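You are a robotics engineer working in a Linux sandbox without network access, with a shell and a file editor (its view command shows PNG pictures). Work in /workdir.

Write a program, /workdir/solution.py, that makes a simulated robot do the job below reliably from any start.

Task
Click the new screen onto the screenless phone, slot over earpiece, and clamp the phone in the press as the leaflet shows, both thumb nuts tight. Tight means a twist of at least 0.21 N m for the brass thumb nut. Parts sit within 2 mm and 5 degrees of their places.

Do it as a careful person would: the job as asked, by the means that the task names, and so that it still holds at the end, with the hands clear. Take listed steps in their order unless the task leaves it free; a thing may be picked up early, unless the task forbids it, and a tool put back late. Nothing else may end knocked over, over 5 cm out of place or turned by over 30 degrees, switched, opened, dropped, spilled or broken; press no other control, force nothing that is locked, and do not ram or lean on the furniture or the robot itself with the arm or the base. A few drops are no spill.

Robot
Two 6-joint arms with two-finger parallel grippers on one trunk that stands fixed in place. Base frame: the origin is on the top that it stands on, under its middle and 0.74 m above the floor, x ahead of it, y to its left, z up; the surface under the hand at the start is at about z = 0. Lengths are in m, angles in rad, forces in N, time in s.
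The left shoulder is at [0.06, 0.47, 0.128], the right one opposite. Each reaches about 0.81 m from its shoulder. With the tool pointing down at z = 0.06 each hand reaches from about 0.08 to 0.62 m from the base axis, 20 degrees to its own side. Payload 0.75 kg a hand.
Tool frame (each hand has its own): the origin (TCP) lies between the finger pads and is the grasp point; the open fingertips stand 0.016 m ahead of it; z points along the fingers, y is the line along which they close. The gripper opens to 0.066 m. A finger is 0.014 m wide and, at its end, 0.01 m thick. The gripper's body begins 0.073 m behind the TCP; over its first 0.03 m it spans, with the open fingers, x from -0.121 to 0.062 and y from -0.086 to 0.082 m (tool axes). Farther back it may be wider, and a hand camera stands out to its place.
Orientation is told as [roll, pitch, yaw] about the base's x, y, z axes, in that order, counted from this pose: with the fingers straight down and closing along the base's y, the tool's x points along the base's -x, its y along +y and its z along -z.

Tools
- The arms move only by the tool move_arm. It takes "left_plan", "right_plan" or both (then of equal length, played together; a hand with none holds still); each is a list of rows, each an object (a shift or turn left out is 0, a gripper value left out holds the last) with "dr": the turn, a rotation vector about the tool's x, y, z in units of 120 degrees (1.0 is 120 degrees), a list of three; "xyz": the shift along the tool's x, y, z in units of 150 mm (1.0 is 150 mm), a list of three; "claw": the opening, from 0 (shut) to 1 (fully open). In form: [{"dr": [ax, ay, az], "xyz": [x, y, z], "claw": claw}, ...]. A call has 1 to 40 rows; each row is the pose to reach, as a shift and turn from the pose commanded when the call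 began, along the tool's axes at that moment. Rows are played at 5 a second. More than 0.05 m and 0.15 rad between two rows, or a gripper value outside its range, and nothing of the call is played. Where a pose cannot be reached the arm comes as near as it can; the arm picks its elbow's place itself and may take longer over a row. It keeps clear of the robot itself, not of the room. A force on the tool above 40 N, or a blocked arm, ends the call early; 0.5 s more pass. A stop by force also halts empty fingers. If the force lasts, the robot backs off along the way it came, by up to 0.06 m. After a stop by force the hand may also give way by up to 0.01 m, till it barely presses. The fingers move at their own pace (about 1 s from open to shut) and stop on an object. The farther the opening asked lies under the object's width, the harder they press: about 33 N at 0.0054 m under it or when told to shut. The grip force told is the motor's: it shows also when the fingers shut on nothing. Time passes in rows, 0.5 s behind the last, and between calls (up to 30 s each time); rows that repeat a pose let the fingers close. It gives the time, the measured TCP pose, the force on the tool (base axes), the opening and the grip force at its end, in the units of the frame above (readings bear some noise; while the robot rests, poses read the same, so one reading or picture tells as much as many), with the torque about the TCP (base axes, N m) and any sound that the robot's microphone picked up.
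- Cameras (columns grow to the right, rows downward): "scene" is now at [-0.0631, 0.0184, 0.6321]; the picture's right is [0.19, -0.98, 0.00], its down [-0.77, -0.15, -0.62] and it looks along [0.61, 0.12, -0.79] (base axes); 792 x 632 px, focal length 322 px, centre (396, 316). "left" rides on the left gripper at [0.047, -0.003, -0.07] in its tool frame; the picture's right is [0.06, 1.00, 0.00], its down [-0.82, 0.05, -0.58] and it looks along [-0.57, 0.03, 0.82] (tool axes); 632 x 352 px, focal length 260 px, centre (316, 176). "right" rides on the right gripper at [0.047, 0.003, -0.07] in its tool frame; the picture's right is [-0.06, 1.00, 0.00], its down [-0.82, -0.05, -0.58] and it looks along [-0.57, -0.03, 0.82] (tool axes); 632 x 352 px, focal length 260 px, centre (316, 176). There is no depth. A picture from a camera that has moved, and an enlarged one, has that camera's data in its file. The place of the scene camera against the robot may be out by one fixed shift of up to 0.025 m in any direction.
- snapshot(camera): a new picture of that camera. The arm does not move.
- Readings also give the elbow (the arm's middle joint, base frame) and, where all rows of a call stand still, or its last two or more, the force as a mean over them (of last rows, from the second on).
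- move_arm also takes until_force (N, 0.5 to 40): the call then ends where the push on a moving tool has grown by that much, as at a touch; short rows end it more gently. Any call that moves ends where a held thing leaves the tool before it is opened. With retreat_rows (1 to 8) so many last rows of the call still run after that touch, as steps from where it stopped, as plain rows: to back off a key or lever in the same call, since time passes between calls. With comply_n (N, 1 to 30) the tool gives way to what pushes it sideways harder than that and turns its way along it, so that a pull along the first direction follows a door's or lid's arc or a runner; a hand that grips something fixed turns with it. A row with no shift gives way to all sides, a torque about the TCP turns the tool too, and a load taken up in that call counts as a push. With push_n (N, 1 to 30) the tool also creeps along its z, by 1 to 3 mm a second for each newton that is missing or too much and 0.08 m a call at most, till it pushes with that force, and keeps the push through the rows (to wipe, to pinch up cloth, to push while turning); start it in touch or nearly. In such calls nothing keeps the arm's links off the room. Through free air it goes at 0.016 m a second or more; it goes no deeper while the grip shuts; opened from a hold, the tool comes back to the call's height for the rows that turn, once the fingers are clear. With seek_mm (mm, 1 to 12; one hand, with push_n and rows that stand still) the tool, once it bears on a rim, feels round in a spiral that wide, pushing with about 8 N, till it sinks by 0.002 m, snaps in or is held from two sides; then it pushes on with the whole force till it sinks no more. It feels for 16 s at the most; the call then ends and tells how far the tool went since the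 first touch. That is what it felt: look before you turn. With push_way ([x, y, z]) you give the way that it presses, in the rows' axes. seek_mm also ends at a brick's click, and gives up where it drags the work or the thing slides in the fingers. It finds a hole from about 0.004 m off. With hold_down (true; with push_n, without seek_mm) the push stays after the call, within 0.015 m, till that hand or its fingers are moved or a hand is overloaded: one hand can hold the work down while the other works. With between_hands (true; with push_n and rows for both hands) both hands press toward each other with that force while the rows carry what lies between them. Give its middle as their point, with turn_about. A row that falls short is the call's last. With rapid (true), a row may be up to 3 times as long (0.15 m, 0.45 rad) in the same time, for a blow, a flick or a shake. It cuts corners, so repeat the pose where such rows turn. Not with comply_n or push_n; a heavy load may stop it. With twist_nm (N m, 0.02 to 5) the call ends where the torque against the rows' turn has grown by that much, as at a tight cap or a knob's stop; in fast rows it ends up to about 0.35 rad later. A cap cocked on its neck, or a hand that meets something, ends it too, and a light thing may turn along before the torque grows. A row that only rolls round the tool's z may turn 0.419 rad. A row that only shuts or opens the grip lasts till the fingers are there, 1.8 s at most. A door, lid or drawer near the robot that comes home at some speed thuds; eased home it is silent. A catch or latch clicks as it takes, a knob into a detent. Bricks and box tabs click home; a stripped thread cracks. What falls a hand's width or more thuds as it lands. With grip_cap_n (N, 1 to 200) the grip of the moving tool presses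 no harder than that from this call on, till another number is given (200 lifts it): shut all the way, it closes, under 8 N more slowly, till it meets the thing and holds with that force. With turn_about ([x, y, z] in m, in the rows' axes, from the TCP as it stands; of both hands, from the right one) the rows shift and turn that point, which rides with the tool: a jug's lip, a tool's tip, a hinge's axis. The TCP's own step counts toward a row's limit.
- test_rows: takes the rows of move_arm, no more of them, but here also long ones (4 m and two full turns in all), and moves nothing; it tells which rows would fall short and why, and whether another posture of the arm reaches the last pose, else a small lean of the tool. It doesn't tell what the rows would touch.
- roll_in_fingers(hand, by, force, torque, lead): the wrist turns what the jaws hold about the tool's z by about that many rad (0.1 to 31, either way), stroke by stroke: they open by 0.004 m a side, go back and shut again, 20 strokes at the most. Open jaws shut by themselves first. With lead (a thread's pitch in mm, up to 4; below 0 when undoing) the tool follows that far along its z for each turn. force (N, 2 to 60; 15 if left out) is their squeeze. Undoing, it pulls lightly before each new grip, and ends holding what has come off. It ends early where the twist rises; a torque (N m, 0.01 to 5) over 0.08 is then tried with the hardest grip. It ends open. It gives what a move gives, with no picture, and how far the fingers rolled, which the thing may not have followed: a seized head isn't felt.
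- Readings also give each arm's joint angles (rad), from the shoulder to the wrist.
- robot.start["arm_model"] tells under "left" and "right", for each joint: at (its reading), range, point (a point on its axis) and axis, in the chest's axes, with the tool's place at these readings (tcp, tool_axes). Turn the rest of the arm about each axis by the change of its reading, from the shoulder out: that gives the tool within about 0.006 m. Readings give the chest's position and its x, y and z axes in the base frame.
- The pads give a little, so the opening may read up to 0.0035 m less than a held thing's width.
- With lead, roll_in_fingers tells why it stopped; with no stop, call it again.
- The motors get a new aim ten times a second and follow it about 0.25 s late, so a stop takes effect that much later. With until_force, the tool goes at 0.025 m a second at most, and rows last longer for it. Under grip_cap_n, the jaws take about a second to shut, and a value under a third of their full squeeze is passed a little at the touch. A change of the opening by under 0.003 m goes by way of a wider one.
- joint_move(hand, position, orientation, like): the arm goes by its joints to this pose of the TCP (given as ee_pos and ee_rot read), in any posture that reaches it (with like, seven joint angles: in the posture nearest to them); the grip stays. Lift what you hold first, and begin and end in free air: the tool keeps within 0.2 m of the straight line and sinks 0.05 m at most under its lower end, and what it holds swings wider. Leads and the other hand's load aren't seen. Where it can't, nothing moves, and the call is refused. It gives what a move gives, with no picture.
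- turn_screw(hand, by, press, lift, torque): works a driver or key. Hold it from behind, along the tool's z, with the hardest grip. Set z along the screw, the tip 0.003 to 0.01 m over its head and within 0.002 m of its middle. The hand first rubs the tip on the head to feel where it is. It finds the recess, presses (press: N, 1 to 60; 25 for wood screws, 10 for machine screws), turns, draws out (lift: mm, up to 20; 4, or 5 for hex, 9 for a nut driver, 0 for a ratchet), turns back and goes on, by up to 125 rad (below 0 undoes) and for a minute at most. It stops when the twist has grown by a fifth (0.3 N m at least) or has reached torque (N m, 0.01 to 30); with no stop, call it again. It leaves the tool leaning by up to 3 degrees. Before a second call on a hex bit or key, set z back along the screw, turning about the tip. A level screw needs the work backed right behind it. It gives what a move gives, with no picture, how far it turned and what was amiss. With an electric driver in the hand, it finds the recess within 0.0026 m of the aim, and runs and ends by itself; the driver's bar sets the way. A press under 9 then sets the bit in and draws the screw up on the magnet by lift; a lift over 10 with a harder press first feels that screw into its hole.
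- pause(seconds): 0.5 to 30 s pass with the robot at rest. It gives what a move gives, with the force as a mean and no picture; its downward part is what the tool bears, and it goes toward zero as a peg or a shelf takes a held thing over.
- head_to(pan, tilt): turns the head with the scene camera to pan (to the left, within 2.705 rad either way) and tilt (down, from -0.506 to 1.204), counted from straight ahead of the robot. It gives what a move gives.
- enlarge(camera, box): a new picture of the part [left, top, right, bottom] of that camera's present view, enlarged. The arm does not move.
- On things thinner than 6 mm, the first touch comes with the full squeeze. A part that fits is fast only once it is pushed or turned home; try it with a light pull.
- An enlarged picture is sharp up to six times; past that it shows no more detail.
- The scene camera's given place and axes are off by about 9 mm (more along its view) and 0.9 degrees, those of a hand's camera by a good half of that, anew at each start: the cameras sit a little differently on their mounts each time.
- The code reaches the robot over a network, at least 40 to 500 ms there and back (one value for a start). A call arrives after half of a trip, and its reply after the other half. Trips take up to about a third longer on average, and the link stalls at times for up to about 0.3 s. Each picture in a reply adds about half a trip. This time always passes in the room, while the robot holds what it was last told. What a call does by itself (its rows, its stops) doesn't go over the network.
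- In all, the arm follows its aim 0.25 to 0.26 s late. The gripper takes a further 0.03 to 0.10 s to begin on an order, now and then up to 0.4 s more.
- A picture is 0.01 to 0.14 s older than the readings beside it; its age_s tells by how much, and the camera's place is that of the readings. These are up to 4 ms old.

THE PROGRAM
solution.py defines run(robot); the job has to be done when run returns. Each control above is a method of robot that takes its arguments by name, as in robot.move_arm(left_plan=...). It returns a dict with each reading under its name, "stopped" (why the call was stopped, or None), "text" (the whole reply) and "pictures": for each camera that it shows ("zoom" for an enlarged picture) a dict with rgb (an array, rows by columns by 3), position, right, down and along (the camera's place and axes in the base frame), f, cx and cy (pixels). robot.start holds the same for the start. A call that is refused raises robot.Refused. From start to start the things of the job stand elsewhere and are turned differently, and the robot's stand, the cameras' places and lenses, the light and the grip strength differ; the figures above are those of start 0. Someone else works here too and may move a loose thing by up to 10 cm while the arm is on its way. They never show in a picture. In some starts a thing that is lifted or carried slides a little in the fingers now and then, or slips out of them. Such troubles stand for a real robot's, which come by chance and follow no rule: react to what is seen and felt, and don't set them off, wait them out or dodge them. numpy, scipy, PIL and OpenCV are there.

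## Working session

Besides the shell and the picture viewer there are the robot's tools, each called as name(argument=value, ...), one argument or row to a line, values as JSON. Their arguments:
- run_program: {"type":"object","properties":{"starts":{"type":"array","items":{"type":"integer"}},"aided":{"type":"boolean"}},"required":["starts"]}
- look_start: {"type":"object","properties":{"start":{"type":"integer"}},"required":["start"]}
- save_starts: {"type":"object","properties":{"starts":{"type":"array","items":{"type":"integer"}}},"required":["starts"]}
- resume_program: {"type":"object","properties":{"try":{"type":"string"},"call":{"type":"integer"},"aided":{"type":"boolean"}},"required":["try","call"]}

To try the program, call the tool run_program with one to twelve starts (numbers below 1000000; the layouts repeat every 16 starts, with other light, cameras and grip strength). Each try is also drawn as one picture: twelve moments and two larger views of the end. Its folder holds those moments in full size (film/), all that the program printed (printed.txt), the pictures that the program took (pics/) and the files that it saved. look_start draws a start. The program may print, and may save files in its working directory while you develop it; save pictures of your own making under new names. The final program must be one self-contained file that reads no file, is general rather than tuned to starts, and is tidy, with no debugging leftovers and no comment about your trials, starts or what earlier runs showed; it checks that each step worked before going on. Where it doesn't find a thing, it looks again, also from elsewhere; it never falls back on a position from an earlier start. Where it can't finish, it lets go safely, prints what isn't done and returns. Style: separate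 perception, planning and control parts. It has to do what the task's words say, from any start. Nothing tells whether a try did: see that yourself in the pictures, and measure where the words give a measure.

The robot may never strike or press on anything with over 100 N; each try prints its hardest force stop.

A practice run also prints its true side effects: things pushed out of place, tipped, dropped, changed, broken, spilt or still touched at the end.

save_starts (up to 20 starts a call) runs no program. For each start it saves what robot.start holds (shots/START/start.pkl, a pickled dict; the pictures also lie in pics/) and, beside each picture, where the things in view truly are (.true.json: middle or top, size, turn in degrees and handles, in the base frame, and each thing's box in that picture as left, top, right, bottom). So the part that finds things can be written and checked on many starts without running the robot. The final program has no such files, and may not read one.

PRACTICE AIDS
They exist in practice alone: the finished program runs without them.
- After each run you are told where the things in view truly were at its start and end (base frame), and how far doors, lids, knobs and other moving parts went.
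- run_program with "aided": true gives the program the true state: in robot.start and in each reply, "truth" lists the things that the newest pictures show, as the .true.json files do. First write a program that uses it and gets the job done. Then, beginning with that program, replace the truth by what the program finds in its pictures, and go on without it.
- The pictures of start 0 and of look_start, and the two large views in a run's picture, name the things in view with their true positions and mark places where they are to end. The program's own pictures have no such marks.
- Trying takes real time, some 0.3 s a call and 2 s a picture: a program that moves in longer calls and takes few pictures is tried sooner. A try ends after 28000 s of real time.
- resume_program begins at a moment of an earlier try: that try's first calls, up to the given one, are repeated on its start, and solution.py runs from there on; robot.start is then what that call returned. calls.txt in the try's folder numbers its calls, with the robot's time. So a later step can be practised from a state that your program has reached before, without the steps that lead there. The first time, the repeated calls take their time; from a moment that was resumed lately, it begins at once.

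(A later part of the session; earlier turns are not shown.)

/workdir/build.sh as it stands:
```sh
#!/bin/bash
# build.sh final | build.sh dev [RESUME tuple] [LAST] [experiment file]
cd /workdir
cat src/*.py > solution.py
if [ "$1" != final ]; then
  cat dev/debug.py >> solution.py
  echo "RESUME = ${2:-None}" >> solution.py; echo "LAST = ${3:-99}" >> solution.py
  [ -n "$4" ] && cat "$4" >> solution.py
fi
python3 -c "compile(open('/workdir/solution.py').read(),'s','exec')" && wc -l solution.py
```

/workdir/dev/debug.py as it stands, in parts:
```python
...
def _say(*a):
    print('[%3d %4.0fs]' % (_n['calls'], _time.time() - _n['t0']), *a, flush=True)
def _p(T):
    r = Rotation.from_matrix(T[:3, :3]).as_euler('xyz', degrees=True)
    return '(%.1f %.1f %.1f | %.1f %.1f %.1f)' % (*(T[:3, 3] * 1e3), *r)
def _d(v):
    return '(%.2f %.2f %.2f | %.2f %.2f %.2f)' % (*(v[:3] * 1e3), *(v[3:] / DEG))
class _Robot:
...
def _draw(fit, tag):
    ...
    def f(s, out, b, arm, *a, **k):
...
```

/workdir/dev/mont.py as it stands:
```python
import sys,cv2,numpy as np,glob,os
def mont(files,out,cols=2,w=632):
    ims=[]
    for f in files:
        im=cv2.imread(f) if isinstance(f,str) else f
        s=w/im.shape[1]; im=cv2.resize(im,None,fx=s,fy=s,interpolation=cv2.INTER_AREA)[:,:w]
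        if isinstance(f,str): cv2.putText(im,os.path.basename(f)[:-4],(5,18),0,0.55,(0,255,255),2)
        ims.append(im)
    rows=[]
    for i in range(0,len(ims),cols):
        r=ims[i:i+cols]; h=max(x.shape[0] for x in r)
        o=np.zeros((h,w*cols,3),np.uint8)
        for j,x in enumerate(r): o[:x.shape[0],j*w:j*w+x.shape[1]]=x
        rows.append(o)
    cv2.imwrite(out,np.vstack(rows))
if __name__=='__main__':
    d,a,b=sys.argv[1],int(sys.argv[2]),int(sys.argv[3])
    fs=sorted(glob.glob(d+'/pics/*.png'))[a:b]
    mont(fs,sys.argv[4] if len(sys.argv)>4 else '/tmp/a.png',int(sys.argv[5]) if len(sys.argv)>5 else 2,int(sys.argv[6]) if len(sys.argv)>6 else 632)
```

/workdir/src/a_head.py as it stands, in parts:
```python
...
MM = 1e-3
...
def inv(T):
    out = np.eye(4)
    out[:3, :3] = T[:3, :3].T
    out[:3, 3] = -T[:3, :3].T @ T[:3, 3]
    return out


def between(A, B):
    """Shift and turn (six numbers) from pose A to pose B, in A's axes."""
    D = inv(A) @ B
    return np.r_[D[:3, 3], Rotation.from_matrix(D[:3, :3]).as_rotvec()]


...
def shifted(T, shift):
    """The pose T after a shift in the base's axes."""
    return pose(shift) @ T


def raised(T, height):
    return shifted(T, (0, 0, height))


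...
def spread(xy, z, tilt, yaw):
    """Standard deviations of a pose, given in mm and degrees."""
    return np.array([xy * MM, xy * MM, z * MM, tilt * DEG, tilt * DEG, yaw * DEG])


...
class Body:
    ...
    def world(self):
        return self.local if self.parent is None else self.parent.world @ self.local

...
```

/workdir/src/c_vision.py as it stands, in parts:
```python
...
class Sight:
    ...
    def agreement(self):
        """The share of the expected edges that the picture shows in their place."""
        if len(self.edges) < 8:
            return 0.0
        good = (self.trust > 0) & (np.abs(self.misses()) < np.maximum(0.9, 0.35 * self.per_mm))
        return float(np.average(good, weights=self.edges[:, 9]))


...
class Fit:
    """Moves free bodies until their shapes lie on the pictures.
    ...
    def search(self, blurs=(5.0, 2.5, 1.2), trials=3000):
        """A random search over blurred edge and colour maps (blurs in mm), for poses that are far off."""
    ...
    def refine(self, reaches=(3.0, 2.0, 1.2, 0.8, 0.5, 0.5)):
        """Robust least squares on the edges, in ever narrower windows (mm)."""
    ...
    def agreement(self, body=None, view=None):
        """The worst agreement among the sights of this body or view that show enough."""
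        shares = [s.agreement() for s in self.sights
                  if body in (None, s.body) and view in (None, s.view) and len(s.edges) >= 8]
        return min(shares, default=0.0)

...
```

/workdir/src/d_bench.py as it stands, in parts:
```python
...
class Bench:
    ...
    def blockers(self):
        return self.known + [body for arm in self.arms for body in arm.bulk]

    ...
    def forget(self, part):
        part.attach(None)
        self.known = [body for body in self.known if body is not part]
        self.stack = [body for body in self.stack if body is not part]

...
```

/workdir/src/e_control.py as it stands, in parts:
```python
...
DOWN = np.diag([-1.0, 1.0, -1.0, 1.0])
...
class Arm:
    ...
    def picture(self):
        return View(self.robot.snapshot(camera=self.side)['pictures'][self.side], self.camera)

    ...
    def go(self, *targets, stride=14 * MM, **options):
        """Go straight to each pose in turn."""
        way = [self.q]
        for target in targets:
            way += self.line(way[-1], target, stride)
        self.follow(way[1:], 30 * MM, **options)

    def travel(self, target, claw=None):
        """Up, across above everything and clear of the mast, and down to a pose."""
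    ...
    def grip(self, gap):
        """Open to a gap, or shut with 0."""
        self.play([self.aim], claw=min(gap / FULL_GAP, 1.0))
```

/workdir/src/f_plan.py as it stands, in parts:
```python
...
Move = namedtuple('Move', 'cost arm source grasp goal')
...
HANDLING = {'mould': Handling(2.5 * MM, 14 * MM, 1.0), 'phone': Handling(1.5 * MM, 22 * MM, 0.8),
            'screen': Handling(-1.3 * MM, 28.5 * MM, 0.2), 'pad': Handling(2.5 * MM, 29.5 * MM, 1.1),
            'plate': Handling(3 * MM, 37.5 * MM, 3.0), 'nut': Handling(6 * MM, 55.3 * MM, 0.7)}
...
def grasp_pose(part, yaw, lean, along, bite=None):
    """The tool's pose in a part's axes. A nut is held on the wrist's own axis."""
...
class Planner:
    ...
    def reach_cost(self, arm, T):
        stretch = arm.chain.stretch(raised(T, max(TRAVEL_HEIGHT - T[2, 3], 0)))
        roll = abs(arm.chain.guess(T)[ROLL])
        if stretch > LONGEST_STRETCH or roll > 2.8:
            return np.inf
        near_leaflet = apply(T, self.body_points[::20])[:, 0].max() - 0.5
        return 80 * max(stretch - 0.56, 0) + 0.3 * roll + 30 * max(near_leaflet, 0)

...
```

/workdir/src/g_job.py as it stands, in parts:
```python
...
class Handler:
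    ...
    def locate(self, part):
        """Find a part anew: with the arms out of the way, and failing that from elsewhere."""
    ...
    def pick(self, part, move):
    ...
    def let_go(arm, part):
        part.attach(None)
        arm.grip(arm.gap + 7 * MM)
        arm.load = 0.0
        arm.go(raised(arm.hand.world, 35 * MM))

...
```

View /tmp/a.png

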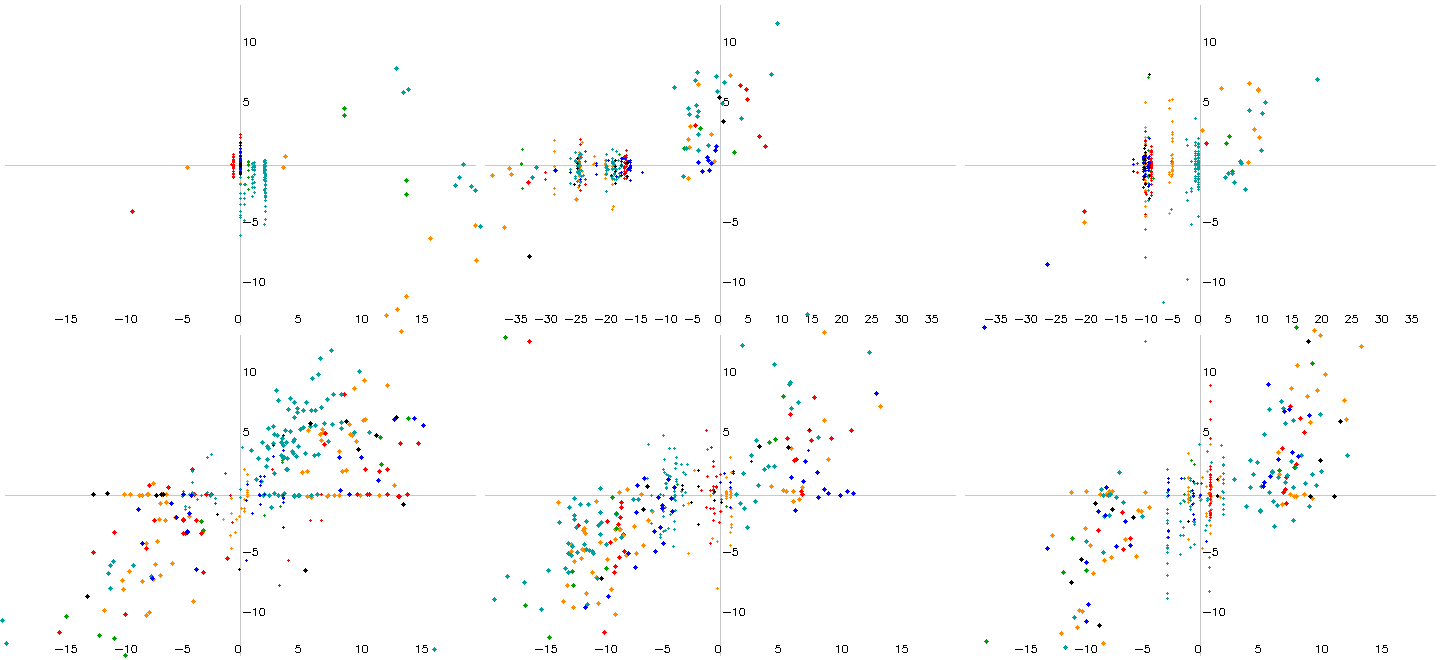

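```bash
cd /workdir && head -50 dev/exp[1-6].py | cut -c1-200
```

```text
==> dev/exp1.py <==
def experiment(job):
    robot=job.robot; A=job.arms
    for a in A: a.park()
    goals={'left':flat(0.30,0.30,0.12,-1.57)@DOWN,'right':flat(0.30,0.02,0.12,1.57)@DOWN@pose(turn=(0,-20*DEG,0))}
    if A[1].chain.stretch(goals['right'])>0.59: goals['right']=flat(0.30,0.02,0.12,1.57)@DOWN@pose(turn=(0,20*DEG,0))
    q0={}
    for a in A: a.travel(goals[a.side]); q0[a.side]=a.joints_for(goals[a.side],a.q)
    def goq(seq):
        plans={}
        for a in A:
            o=a.chain.pose(a.aim); rows=[]
            for d in seq(a):
                aim=q0[a.side]+d-a.sag(q0[a.side]); st=between(o,a.chain.pose(aim)); rows.append({'xyz':list(st[:3]/0.15),'dr':list(st[3:]/(120*DEG))})
            a.aim=aim; plans[a.side+'_plan']=rows
        r=robot.move_arm(**plans)
        for a in A: a.read(r)
        return np.array([a.q-q0[a.side] for a in A])*1e3
    band={a.side:np.array([3.5,5.5+18*a.chain.radius(q0[a.side]),7.5,4.5,5,5])*1e-3 for a in A}
    s=np.array([1,1,-1,1,1,1.])
    rng=np.random.default_rng(0)
    np.set_printoptions(precision=1)
    for name,R,ramp,sg in (('A R6',6,[1],1),('B R15',15,[1],1),('C R15 ramp3',15,[.33,.67,1],1),('D R15 ease',15,[.6,.9,1],1),('E R15 rev',15,[1],-1),('F R6 ramp3',6,[.5,.75,1],1)):
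        E=[]
        for k in range(8):
            g=rng.uniform(-3e-3,3e-3,6)
            def seq(a):
                b=band[a.side]; back=g-sg*s*(b+R*1e-3); fwd=g+sg*s*b
                return [back,back]+[back+(fwd-back)*t for t in ramp]+[fwd,g]
            E.append(goq(seq)-g*1e3)
        E=np.array(E); print(name)
        for i,a in enumerate(A): print('  ',a.side,E[:,i].mean(0),'sd',E[:,i].std(0))
    print('single joint steps')
    for j in (0,2,3,4,5):
        out=[]
        for k in range(7):
            d=[6,-3,2,-8,4,4,-2][k]*1e-3; now={a.side:a.q-q0[a.side] for a in A}
            def seq(a):
                g=now[a.side].copy(); g[j]+=d; f=g.copy(); f[j]+=np.sign(d)*band[a.side][j]
                return [f,f,g]
            e=goq(seq)-np.array([now[a.side] for a in A])*1e3
            out.append(np.r_[d*1e3,e[:,j],np.abs(np.delete(e,j,1)).max(1)])
        print('joint',j); print(np.array(out).T)

==> dev/exp2.py <==
def experiment(job):
    robot=job.robot; A=job.arms
    for a in A: a.park()
    goals={'left':flat(0.30,0.30,0.12,-1.57)@DOWN,'right':flat(0.30,0.02,0.12,1.57)@DOWN@pose(turn=(0,-20*DEG,0))}
    if A[1].chain.stretch(goals['right'])>0.59: goals['right']=flat(0.30,0.02,0.12,1.57)@DOWN@pose(turn=(0,20*DEG,0))
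    q0={}
    for a in A: a.travel(goals[a.side]); q0[a.side]=a.joints_for(goals[a.side],a.q)
    def goq(seq):
        plans={}
        for a in A:
            o=a.chain.pose(a.aim); rows=[]
            for d in seq(a):
                aim=q0[a.side]+d-a.sag(q0[a.side]); st=between(o,a.chain.pose(aim)); rows.append({'xyz':list(st[:3]/0.15),'dr':list(st[3:]/(120*DEG))})
            a.aim=aim; plans[a.side+'_plan']=rows
        r=robot.move_arm(**plans)
        for a in A: a.read(r)
        return np.array([a.q-q0[a.side] for a in A])*1e3
    band={a.side:np.array([3.5,5.5+18*a.chain.radius(q0[a.side]),7.5,4.5,5,5])*1e-3 for a in A}
    s=np.array([1,1,-1,1,1,1.])
    rng=np.random.default_rng(0)
    np.set_printoptions(precision=1)
    def show(name,E):
        E=np.array(E); print(name); print(E.reshape(len(E),-1))
    z=np.zeros(6)
    def pat(g):
        def seq(a):
            b=band[a.side]; back=g-s*(b+15e-3); fwd=g+s*b
            return [back,back]+[back+(fwd-back)*t for t in (.6,.9,1)]+[fwd]
        return seq
    show('same approach',[goq(pat(z)) for k in range(6)])
    show('hold at edge',[goq(lambda a:[s*band[a.side]]*3) for k in range(4)])
    show('centre',[goq(lambda a:[z]*3) for k in range(4)])
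    show('tiny',[goq(lambda a:[z+(k%2)*2e-4]*1) for k in range(6)])
    show('creep',[goq(lambda a:[s*k*1.5e-3]) for k in range(20)])

==> dev/exp3.py <==
def experiment(job):
    b=job.bench; arm=job.arms[1]; robot=job.robot
    arm.grip(0)
    G=shifted(grasp_pose(b.screen,np.pi,-20*DEG,0),(0,0,1.3*MM+2*MM))
    print(_p(b.screen.world@G@DOWN))
    arm.go(raised(b.screen.world@G,6*MM))
    b.sight_stack(arm,b.screen,wide=False)
    base=arm.joints_for(b.screen.world@G,arm.q)
    for d in (0,4,8,12,16,20,25,30,36):
        arm.follow([arm.joints_for(raised(b.screen.world@G,-d*MM),base)],30*MM,rest=False)
    arm.go(raised(b.screen.world@G,25*MM)); arm.grip(0.066)
    b.sight_stack(arm,b.screen,wide=False)

==> dev/exp4.py <==
def experiment(job):
    b=job.bench; arm=job.arms[1]; robot=job.robot
    arm.grip(0)
    G=shifted(grasp_pose(b.screen,np.pi,-20*DEG,0),(0,0,1.3*MM+2*MM))
    arm.go(raised(b.screen.world@G,4*MM))
    arm.sink(10*MM,rest=False)
    arm.go(raised(b.screen.world@G,25*MM)); arm.grip(0.066)
    b.sight_stack(arm,b.screen,wide=False)
    return 4

==> dev/exp5.py <==
def experiment(job):
    b=job.bench; robot=job.robot
    nut=min(b.nuts,key=lambda n:n.world[0,3])
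    stud=apply(b.press.world,[[STUD_X,0,0],[-STUD_X,0,0]]); stud=stud[stud[:,1].argmax()]
    seat=lambda: flat(stud[0],stud[1],STUD_TOP,-np.pi/2)
    move=job.planner.best(nut,nut.world,[seat()],upright=True)
    arm=move.arm
    _say(job.pick(nut,move), arm.gap)
    _say(job.bring_over(arm,nut,seat,0.5*MM))
    arm.sink(nut.world[2,3]-STUD_TOP+3*MM)
    b.sight_stack(arm,nut,wide=False)
    _save(job,7)
    r=robot.roll_in_fingers(hand=arm.side,by=3.0,lead=1.25,force=15)
    print(r['text']); arm.read(r); _say(_p(arm.hand.world@DOWN))
    nut.attach(None)
    b.sight_stack(arm,nut,wide=False)
    r=robot.roll_in_fingers(hand=arm.side,by=12.0,lead=1.25,force=15)
    print(r['text']); arm.read(r); _say(_p(arm.hand.world@DOWN))
    nut.local=raised(nut.local,-2.4*MM)
    b.sight_stack(arm,nut,wide=False)
    _save(job,8)

==> dev/exp6.py <==
def experiment(job):
    b=job.bench; robot=job.robot
    nut=max(b.nuts,key=lambda n:n.world[2,3]); arm=job.arms[0]
    def tr():
        r=robot.snapshot(camera='left')
        for t in r.get('truth',[]):
            if 'nut' in str(t) or 'plate' in str(t): print('      ',t)
    def roll(**k):
        r=robot.roll_in_fingers(hand=arm.side,**k); arm.read(r)
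        _say(k,'clock',r['clock'],_p(arm.hand.world@DOWN),'torque',r['left_torque'],'F',r['left_force'],'gap',arm.gap, [x for x in r if not x.startswith(('left','right'))]); tr()
    tr()
    roll(by=31,lead=1.25,force=15,torque=0.3)
    b.sight_stack(arm,nut,wide=False)
    roll(by=6,lead=1.25,force=15,torque=0.3)
    roll(by=6,lead=1.25,force=15,torque=0.4)
    roll(by=6,lead=1.25,force=15,torque=0.55)
    roll(by=6,lead=1.25,force=15,torque=0.8)
    roll(by=6,lead=1.25,force=15,torque=1.3)
    b.sight_stack(arm,nut,wide=False)
```

```bash
cd /workdir && grep -l "same approach" runs/*/printed.txt | head -1 | xargs cat | grep -v "^\[ *[0-9]* *[0-9]*s\]" | head -70 | cut -c1-130
```

```text
same approach
[[-1.4  8.8 -2.1  2.8  3.8  3.6  3.4 -3.   2.8  1.1  3.3  6.5]
 [ 0.9  6.4  0.4  0.9  1.2  4.6  2.1 -1.6  1.2  1.5  3.8  2.3]
 [ 3.   7.4 -3.9 -1.2  3.5  6.5  3.1 -4.2  3.7 -0.7  2.5  4.3]
 [ 1.1  3.7  1.1  0.5  1.   1.9  2.1 -2.   0.1  1.3  5.2  2.6]
 [-0.1  1.5  0.6  0.5  3.7  3.7  1.4 -6.7  7.4  2.7  2.1  2.7]
 [-0.2  1.4  4.7  0.8 -1.6  3.5  2.3 -7.9  9.6 -0.9 -2.3  3.3]]
hold at edge
[[-0.   2.1  3.5  0.8 -1.2  3.7  2.4 -7.6  9.1 -1.  -2.1  3.4]
 [ 0.9  1.3  3.7 -0.5 -2.2  6.   2.5 -7.3  8.6 -1.1 -1.9  3.6]
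 [ 0.1  1.   3.6  1.3 -3.   4.6  2.6 -6.5  7.3 -1.1 -1.4  3.7]
 [-0.2  0.6  3.4  1.3 -2.3  4.4  2.7 -5.3  5.7 -1.2 -1.   4. ]]
centre
[[ 0.5  1.2  2.3  0.1  0.1  5.4  2.  -5.2  1.3 -2.   5.4  2.5]
 [ 0.5  1.1  2.1  0.1  0.4  5.4  1.4 -6.1  3.2 -0.5  2.8  1.1]
 [ 0.5  1.4  1.4  0.1  0.8  5.5  1.4 -6.2  3.  -0.5  3.1  1.2]
 [ 0.3  1.6  0.9  0.1  1.2  5.3  1.3 -5.8  2.  -0.5  3.7  1.2]]
tiny
[[ 0.3  1.6  0.9  0.1  1.2  5.3  1.3 -5.8  2.  -0.5  3.7  1.2]
 [ 0.5  1.2  0.9  0.1  1.5  5.5  1.3 -5.8  1.8 -0.6  4.   1.3]
 [ 0.3  1.   1.1  0.1  1.5  5.2  1.2 -5.6  1.5 -0.5  4.1  1.1]
 [ 1.1  1.4  0.3  0.1  1.9  6.   1.2 -5.6  1.5 -0.5  4.1  1.1]
 [ 1.2  1.8 -0.1  0.1  1.9  6.1  1.2 -5.7  1.2 -0.6  4.4  1.2]
 [ 1.2  1.7 -0.4  0.1  2.3  6.1  1.2 -5.7  1.2 -0.6  4.4  1.2]]
creep
[[  1.2   1.7  -0.4   0.1   2.3   6.1   1.   -5.5   1.   -0.5   4.6   1. ]
 [  1.2   1.6  -0.6   0.1   2.6   6.1   1.1  -5.3   0.2  -0.6   5.    1.2]
 [  1.3   1.9  -1.3   0.1   3.    6.2   0.6  -6.9   2.3   0.9   3.   -0. ]
 [  2.1   2.2  -2.3   0.1   3.7   7.    4.1  -6.7   1.9   0.3   2.8   1.7]
 [  2.2   2.6  -2.8   0.1   3.8   7.1   4.8  -5.4  -2.1  -1.4   9.5   5.4]
 [  7.6   1.6  -2.8   0.2   4.8  12.6   7.3  -6.9   0.8   0.1   6.5   6.9]
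 [  6.8   5.3  -7.    4.1  13.8  11.3   8.4  -5.9  -1.1  -1.3   6.7   8.7]
 [ 10.8   5.5  -8.7   4.2  15.2  13.3   9.7  -4.7  -4.9   5.   12.8   9.3]
 [  9.8   5.1  -8.6   5.9  14.4  11.6  10.4  -4.3  -4.4   4.9  11.9   9.9]
 [ 16.4   5.4  -8.6   5.3  13.2  18.4  14.5  -3.3  -6.4   6.   13.6  11.5]
 [ 17.    4.8  -8.6  14.   12.9  16.8  15.4  -3.   -7.    7.   14.3  13.8]
 [ 17.    4.7  -8.8  13.9  13.3  16.8  16.5   0.1 -11.1  12.   20.5  15.6]
 [ 17.5   6.5 -10.   15.2  14.3  14.8  16.9   4.6 -16.8  12.   21.8  15.3]
 [ 17.8  13.6 -14.7  18.8  18.   14.7  19.3   4.2 -15.1  11.4  20.   17.5]
 [ 18.5  15.3 -15.4  20.1  18.6  14.   21.    5.  -16.8  12.7  21.6  18.7]
 [ 18.5  15.6 -16.1  20.1  19.   14.   21.2   6.2 -17.1  18.2  23.6  25.6]
 [ 19.   17.6 -19.1  24.7  25.6  19.9  24.    6.8 -18.2  17.6  23.6  27.7]
 [ 23.8  19.8 -20.4  23.2  25.7  27.2  24.8   7.4 -19.1  18.   24.2  26.5]
 [ 23.9  20.1 -21.1  23.2  26.1  27.3  24.5   8.4 -18.4  25.3  27.6  25.4]
 [ 28.9  20.4 -21.8  23.3  26.4  32.3  26.6   9.  -19.1  24.7  27.2  27.6]]
```

```bash
cd /workdir && for s in 1 2 3 4; do echo "##### $s"; awk '/ stack [a-z]+ True/{name=$0; sub(/.* stack /,"",name); sub(/ .*/,"",name)} /part moved/{l=$0; gsub(/[()|]/," ",l); n=split(l,a," "); for(i=1;i<=n;i++) if(a[i]=="moved") k=i; m=0; for(j=1;j<=6;j++){v=a[k+j]; if(v<0)v=-v; if(v>m)m=v}; if(m>1.5) print name, $0}' runs/029_start$s/printed.txt | cut -c1-190; done
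```

```text
##### 1
mould [ 22  119s]        part moved (0.79 0.71 -3.80 | 0.16 -0.80 0.09) in press (1.0 -46.3 72.1 | -0.1 -0.4 -179.6) in hand (-2.8 0.1 -22.2 | 0.1 -0.9 0.0)
##### 2
phone [ 49  291s]        part moved (0.16 0.49 -2.36 | 0.05 0.93 -0.15) in press (1.6 -44.8 73.7 | -0.1 1.1 -179.6) in hand (-4.2 -0.1 -20.1 | 0.1 0.9 179.9)
screen [ 69  378s]        part moved (-0.01 0.52 -2.54 | 0.37 1.08 -0.06) in press (0.5 -43.7 71.7 | 0.8 0.5 -179.5) in hand (-4.2 -0.0 -17.0 | 0.4 1.1 179.8)
plate [141  643s]        part moved (-2.57 0.98 0.71 | -0.45 -0.48 -0.09) in press (2.1 -44.1 78.7 | -0.0 -0.6 179.9) in hand (-8.1 0.1 -20.2 | -0.9 19.3 -0.2)
nut [217  971s]        part moved (-0.12 0.19 -0.63 | -0.45 -2.17 -0.00) in press (83.6 -0.4 54.7 | 0.3 1.0 -32.9) in hand (-0.3 1.4 -60.0 | -1.0 -3.0 0.8)
##### 3
##### 4
```

```bash
cd /workdir && python3 -c "
import sys; sys.path.insert(0,'dev')
from mont import mont
import glob
fs=sorted(glob.glob('runs/029_start1/pics/*.png'))
print([f.split('/')[-1] for f in fs[:40]])
mont(fs[2:10]+fs[18:22],'/tmp/a.png',3,600)"
```

```text
['000_left.png', '000_right.png', '000_scene.png', '004_scene.png', '005_zoom.png', '006_zoom.png', '007_zoom.png', '008_zoom.png', '010_zoom.png', '011_zoom.png', '013_zoom.png', '014_zoom.png', '017_left.png', '020_left.png', '022_left.png', '028_left.png', '029_zoom.png', '040_left.png', '041_zoom.png', '043_left.png', '045_zoom.png', '050_left.png', '051_zoom.png', '057_right.png', '059_right.png', '068_scene.png', '069_zoom.png', '072_right.png', '074_right.png', '079_right.png', '081_zoom.png', '086_right.png', '087_zoom.png', '094_right.png', '095_zoom.png', '097_right.png', '098_zoom.png', '100_right.png', '101_zoom.png', '111_right.png']
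```

View /tmp/a.png

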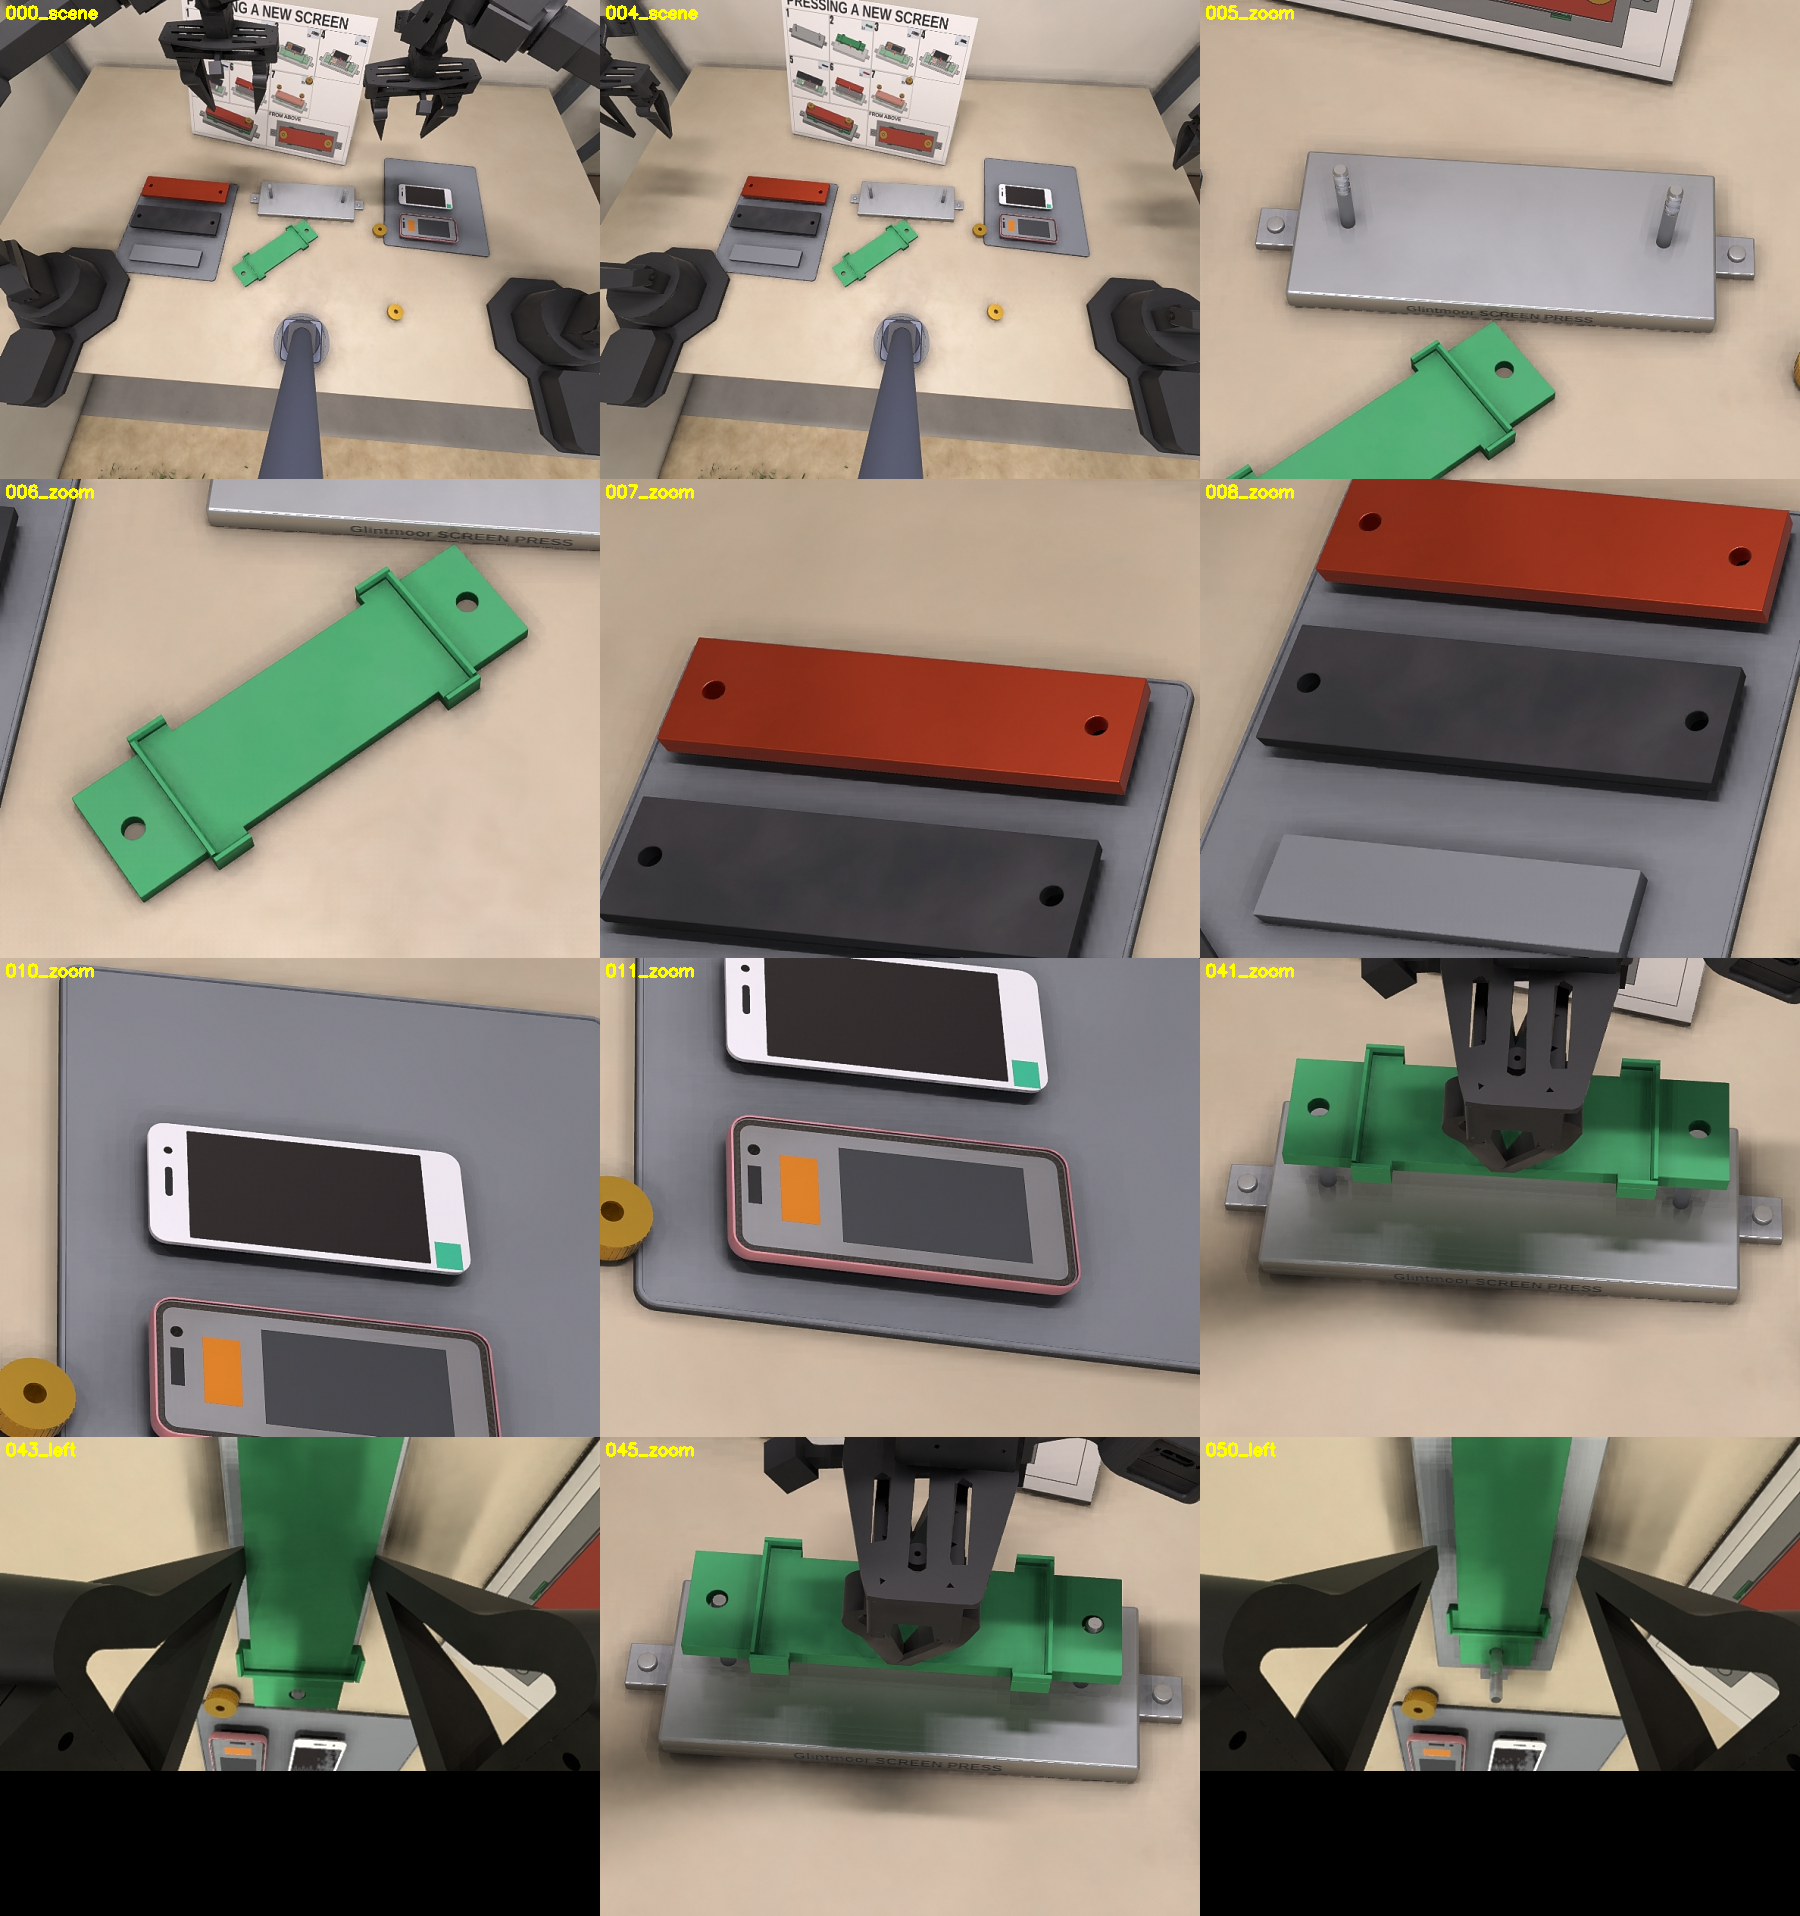

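```bash
cd /workdir && cat > dev/exp16.py <<'E'
def experiment(job):
    b, h = job.bench, job.handler
    part = b.screen
    home = None
    for k in range(9):
        bite = -7 * MM
        try:
            if part not in b.known: h.locate(part)
            if home is None: home = part.world.copy()
            arm = job.arms[1]
            on = part.world[2, 3] > 10 * MM
            g = min((grasp_pose(part, y, 0, 0, bite if on else 0.5 * MM) for y in (0, np.pi)), key=lambda g: job.planner.reach_cost(arm, part.world @ g))
            move = Move(0, arm, part.world.copy(), g, home)
            old = HANDLING['screen']; HANDLING['screen'] = old._replace(bite=bite)
            h.pick(part, move)
            def held(tag):
                v = arm.picture(); T = part.local.copy()
                f = Fit([(v, part)], {part: spread(4, 4, 5, 3)}, b.blockers()).search((5, 2.5, 1.2)).refine(); _draw(f, 'held')
                _say('HELD', k, tag, 'agree %.2f' % f.agreement(), 'moved', _d(between(T, part.local)), 'gap %.1f' % (arm.gap * 1e3))
            arm.travel(raised(shifted(arm.hand.world, (-0.12, 0.1, 0)), 40 * MM)); held('out')
            arm.travel(raised(home, 12 * MM) @ inv(part.local)); held('back')
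            arm.go(raised(home, -1 * MM) @ inv(part.local), stride=4 * MM)
            h.let_go(arm, part)
        except Trouble as t:
            _say('TROUBLE', k, t, 'gap %.1f' % (arm.gap * 1e3), _p(arm.hand.world @ DOWN))
            arm.load = 0; arm.grip(0.066); b.forget(part)
E
./build.sh dev "('029_start1',2,40)" 99 dev/exp16.py
```

```text
2039 solution.py
```

resume_program(
  try="029_start1",
  call=40,
)

```text
start 1: the program ran to its end; ended at 278 s after 119 calls; force stops 0; side effects: none; picture: runs/030_start1/film.png
truly, at the start (base frame, m): green phone mould middle [0.186, 0.068, 0.006], turned 131.0 degrees; screenless pink phone middle [0.263, -0.263, 0.018], turned -93.0 degrees; black press pad middle [0.241, 0.3, 0.018], turned -92.0 degrees; red pressure plate middle [0.323, 0.297, 0.019], turned -92.0 degrees; new white screen middle [0.348, -0.268, 0.015], turned -93.0 degrees; brass thumb nut middle [0.072, -0.18, 0.008], turned -164.0 degrees; brass thumb nut middle [0.252, -0.158, 0.008], turned 43.0 degrees; grey screen mat middle [0.339, -0.29, 0.007], turned -93.0 degrees; screen press leaflet middle [0.57, 0.109, 0.133], turned -101.0 degrees; grey press mat middle [0.239, 0.3, 0.007], turned -92.0 degrees
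truly, at the end (base frame, m): green phone mould middle [0.32, 0.01, 0.02], turned 90.0 degrees; screenless pink phone middle [0.263, -0.263, 0.018], turned -93.0 degrees; black press pad middle [0.241, 0.3, 0.018], turned -92.0 degrees; red pressure plate middle [0.323, 0.297, 0.019], turned -92.0 degrees; new white screen middle [0.35, -0.266, 0.015], turned -93.0 degrees; brass thumb nut middle [0.072, -0.18, 0.008], turned -164.0 degrees; brass thumb nut middle [0.252, -0.158, 0.008], turned 43.0 degrees; grey screen mat middle [0.339, -0.29, 0.007], turned -93.0 degrees; grey press mat middle [0.239, 0.3, 0.007], turned -92.0 degrees; screen press leaflet middle [0.57, 0.109, 0.133], turned -101.0 degrees
  1.4] F [1.5, 0.4, 0.0] Tz -0.01 gap 55.2
[143  579s] HELD 7 back agree 0.96 moved (-0.01 0.01 0.00 | -0.04 -0.03 -0.00) gap 55.2
[144  583s]     r go 6 rows; at (349.5 -262.4 23.0 | 0.9 0.1 87.0) lag [-0.5  4.1 -7.8  0.4  9.2 -2.2] F [-0.7, -0.4, 2.2] Tz -0.01 gap 55.2
[145  585s]     r grip/let_go 1 rows; at (350.8 -262.2 23.3 | 0.4 0.1 87.1) lag [ 0.3  2.2 -6.3 -5.7  1.5  1.5] F [1.6, 0.5, 0.3] Tz -0.04 gap 62.4
[146  587s]     r go 5 rows; at (351.8 -261.6 58.0 | 0.4 0.1 87.1) lag [-0.1  4.4 -5.3 -0.2  2.1 -0.1] F [0.2, 0.7, -0.9] Tz -0.02 gap 62.4
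[147  588s]     r travel 5 rows; at (349.6 -262.3 83.2 | 0.6 0.0 87.0) lag [ 0.4  1.7 -1.3  0.2  0.6  2.6] F [0.5, -1.0, -1.1] Tz -0.02 gap 65.7
[148  591s] part screen True {'wide': True} hand moved (0.55 0.46 0.16 | -0.26 0.14 0.12) err (1.81 -1.82 -0.08 | -0.81 2.30 -5.52)
[148  591s]        c.screen:1.00/112
[148  591s]        tip in part [ 0.32 -1.07 52.6 ]
[149  594s]     r go 6 rows; at (350.1 -262.6 39.6 | 0.7 0.3 87.1) lag [ 0.2  2.9 -5.1 -1.8  6.7  1.3] F [-0.7, -1.2, -0.2] Tz -0.02 gap 65.7
[150  603s] part screen True {'wide': False} hand moved (-0.12 0.32 -0.05 | 0.01 -0.01 -0.07) err (1.53 -1.20 -0.04 | -0.81 2.17 -5.73)
[150  603s]        c.screen:1.00/112
[150  603s]        tip in part [-0.09  0.06  9.3 ]
[151  605s]     r go 6 rows; at (350.1 -261.8 23.1 | 0.5 0.1 87.2) lag [ 2.   3.3 -3.6 -2.4  0.3  1.8] F [0.5, 0.3, -0.9] Tz 0.02 gap 65.7
[152  607s]     r grip/pick 1 rows; at (350.2 -261.9 23.2 | 0.5 0.1 87.2) lag [ 1.6  3.1 -3.8 -2.3  0.6  1.4] F [0.5, 0.6, -0.2] Tz -0.02 gap 55.3
[153  611s]     r travel 14 rows; at (230.0 -160.5 63.1 | 0.6 0.2 87.1) lag [ 1.6  4.4 -6.   1.6  3.5  1.7] F [-0.1, -0.6, -1.5] Tz 0.02 gap 55.3
[154  615s] HELD 8 out agree 0.91 moved (0.25 0.75 0.05 | -0.02 -0.04 0.01) gap 55.3
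[155  620s]     r travel 13 rows; at (349.7 -261.9 35.8 | 0.1 0.1 87.2) lag [ 0.9  1.8 -2.9 -5.   0.8  2.7] F [-0.4, -0.3, -0.9] Tz 0.0 gap 55.3
[156  624s] HELD 8 back agree 0.95 moved (0.02 0.01 0.00 | -0.02 -0.00 0.00) gap 55.3
[157  627s]     r go 6 rows; at (349.5 -261.7 23.3 | 0.2 0.0 87.2) lag [ 0.3  1.6 -4.6 -2.2  4.4 -1. ] F [-0.7, -0.9, 0.9] Tz -0.05 gap 55.3
[158  634s]     r grip/let_go 1 rows; at (349.0 -261.1 23.5 | 0.3 -0.2 87.3) lag [ 0.5  0.7 -4.1  2.6  4.2 -4.8] F [0.7, -0.2, -0.3] Tz 0.03 gap 62.4
[159  635s]     r go 5 rows; at (350.2 -260.5 58.3 | 0.4 -0.1 87.3) lag [-0.4  4.6 -6.  -0.4  2.6  0.4] F [0.0, -0.1, -0.8] Tz 0.01 gap 62.4
SOUNDS [] calls 159 real 635
```

```bash
cd /workdir && grep -E "HELD|TROUBLE" runs/030_start1/printed.txt | cut -c1-170
```

```text
[ 50  165s] HELD 0 out agree 0.89 moved (0.12 0.67 -5.95 | -0.12 1.95 -0.10) gap 55.4
[ 52  174s] HELD 0 back agree 1.00 moved (-0.00 0.01 0.00 | -0.00 0.01 -0.00) gap 55.4
[ 63  232s] HELD 1 out agree 0.91 moved (0.08 -0.06 -4.39 | -0.10 1.67 0.09) gap 55.2
[ 65  240s] HELD 1 back agree 1.00 moved (0.01 0.01 0.01 | -0.02 0.01 -0.00) gap 55.2
[ 76  287s] HELD 2 out agree 0.90 moved (0.35 -0.13 0.03 | 0.08 -0.10 -0.00) gap 54.9
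[ 78  296s] HELD 2 back agree 1.00 moved (-0.21 -0.01 -5.51 | -0.06 2.79 0.01) gap 54.9
[ 89  347s] HELD 3 out agree 0.89 moved (0.18 0.33 0.05 | 0.02 0.03 -0.03) gap 55.5
[ 91  365s] HELD 3 back agree 0.96 moved (-0.01 0.01 0.01 | -0.08 -0.02 -0.00) gap 55.5
[102  404s] HELD 4 out agree 0.89 moved (0.22 -0.06 0.41 | -0.20 0.01 0.11) gap 55.5
[104  423s] HELD 4 back agree 0.95 moved (0.00 0.01 0.01 | -0.07 -0.02 -0.00) gap 55.5
[115  468s] HELD 5 out agree 0.90 moved (0.40 0.11 0.05 | -0.06 -0.12 -0.02) gap 55.1
[117  483s] HELD 5 back agree 0.94 moved (0.05 0.00 0.02 | -0.04 0.02 0.01) gap 55.1
[128  520s] HELD 6 out agree 0.90 moved (-0.43 0.62 -5.47 | -0.20 2.47 0.11) gap 54.9
[130  529s] HELD 6 back agree 1.00 moved (-0.02 0.00 -0.01 | 0.05 0.01 -0.01) gap 54.9
[141  571s] HELD 7 out agree 0.91 moved (0.16 0.35 0.24 | 0.37 0.10 0.06) gap 55.2
[143  579s] HELD 7 back agree 0.96 moved (-0.01 0.01 0.00 | -0.04 -0.03 -0.00) gap 55.2
[154  615s] HELD 8 out agree 0.91 moved (0.25 0.75 0.05 | -0.02 -0.04 0.01) gap 55.3
[156  624s] HELD 8 back agree 0.95 moved (0.02 0.01 0.00 | -0.02 -0.00 0.00) gap 55.3
```

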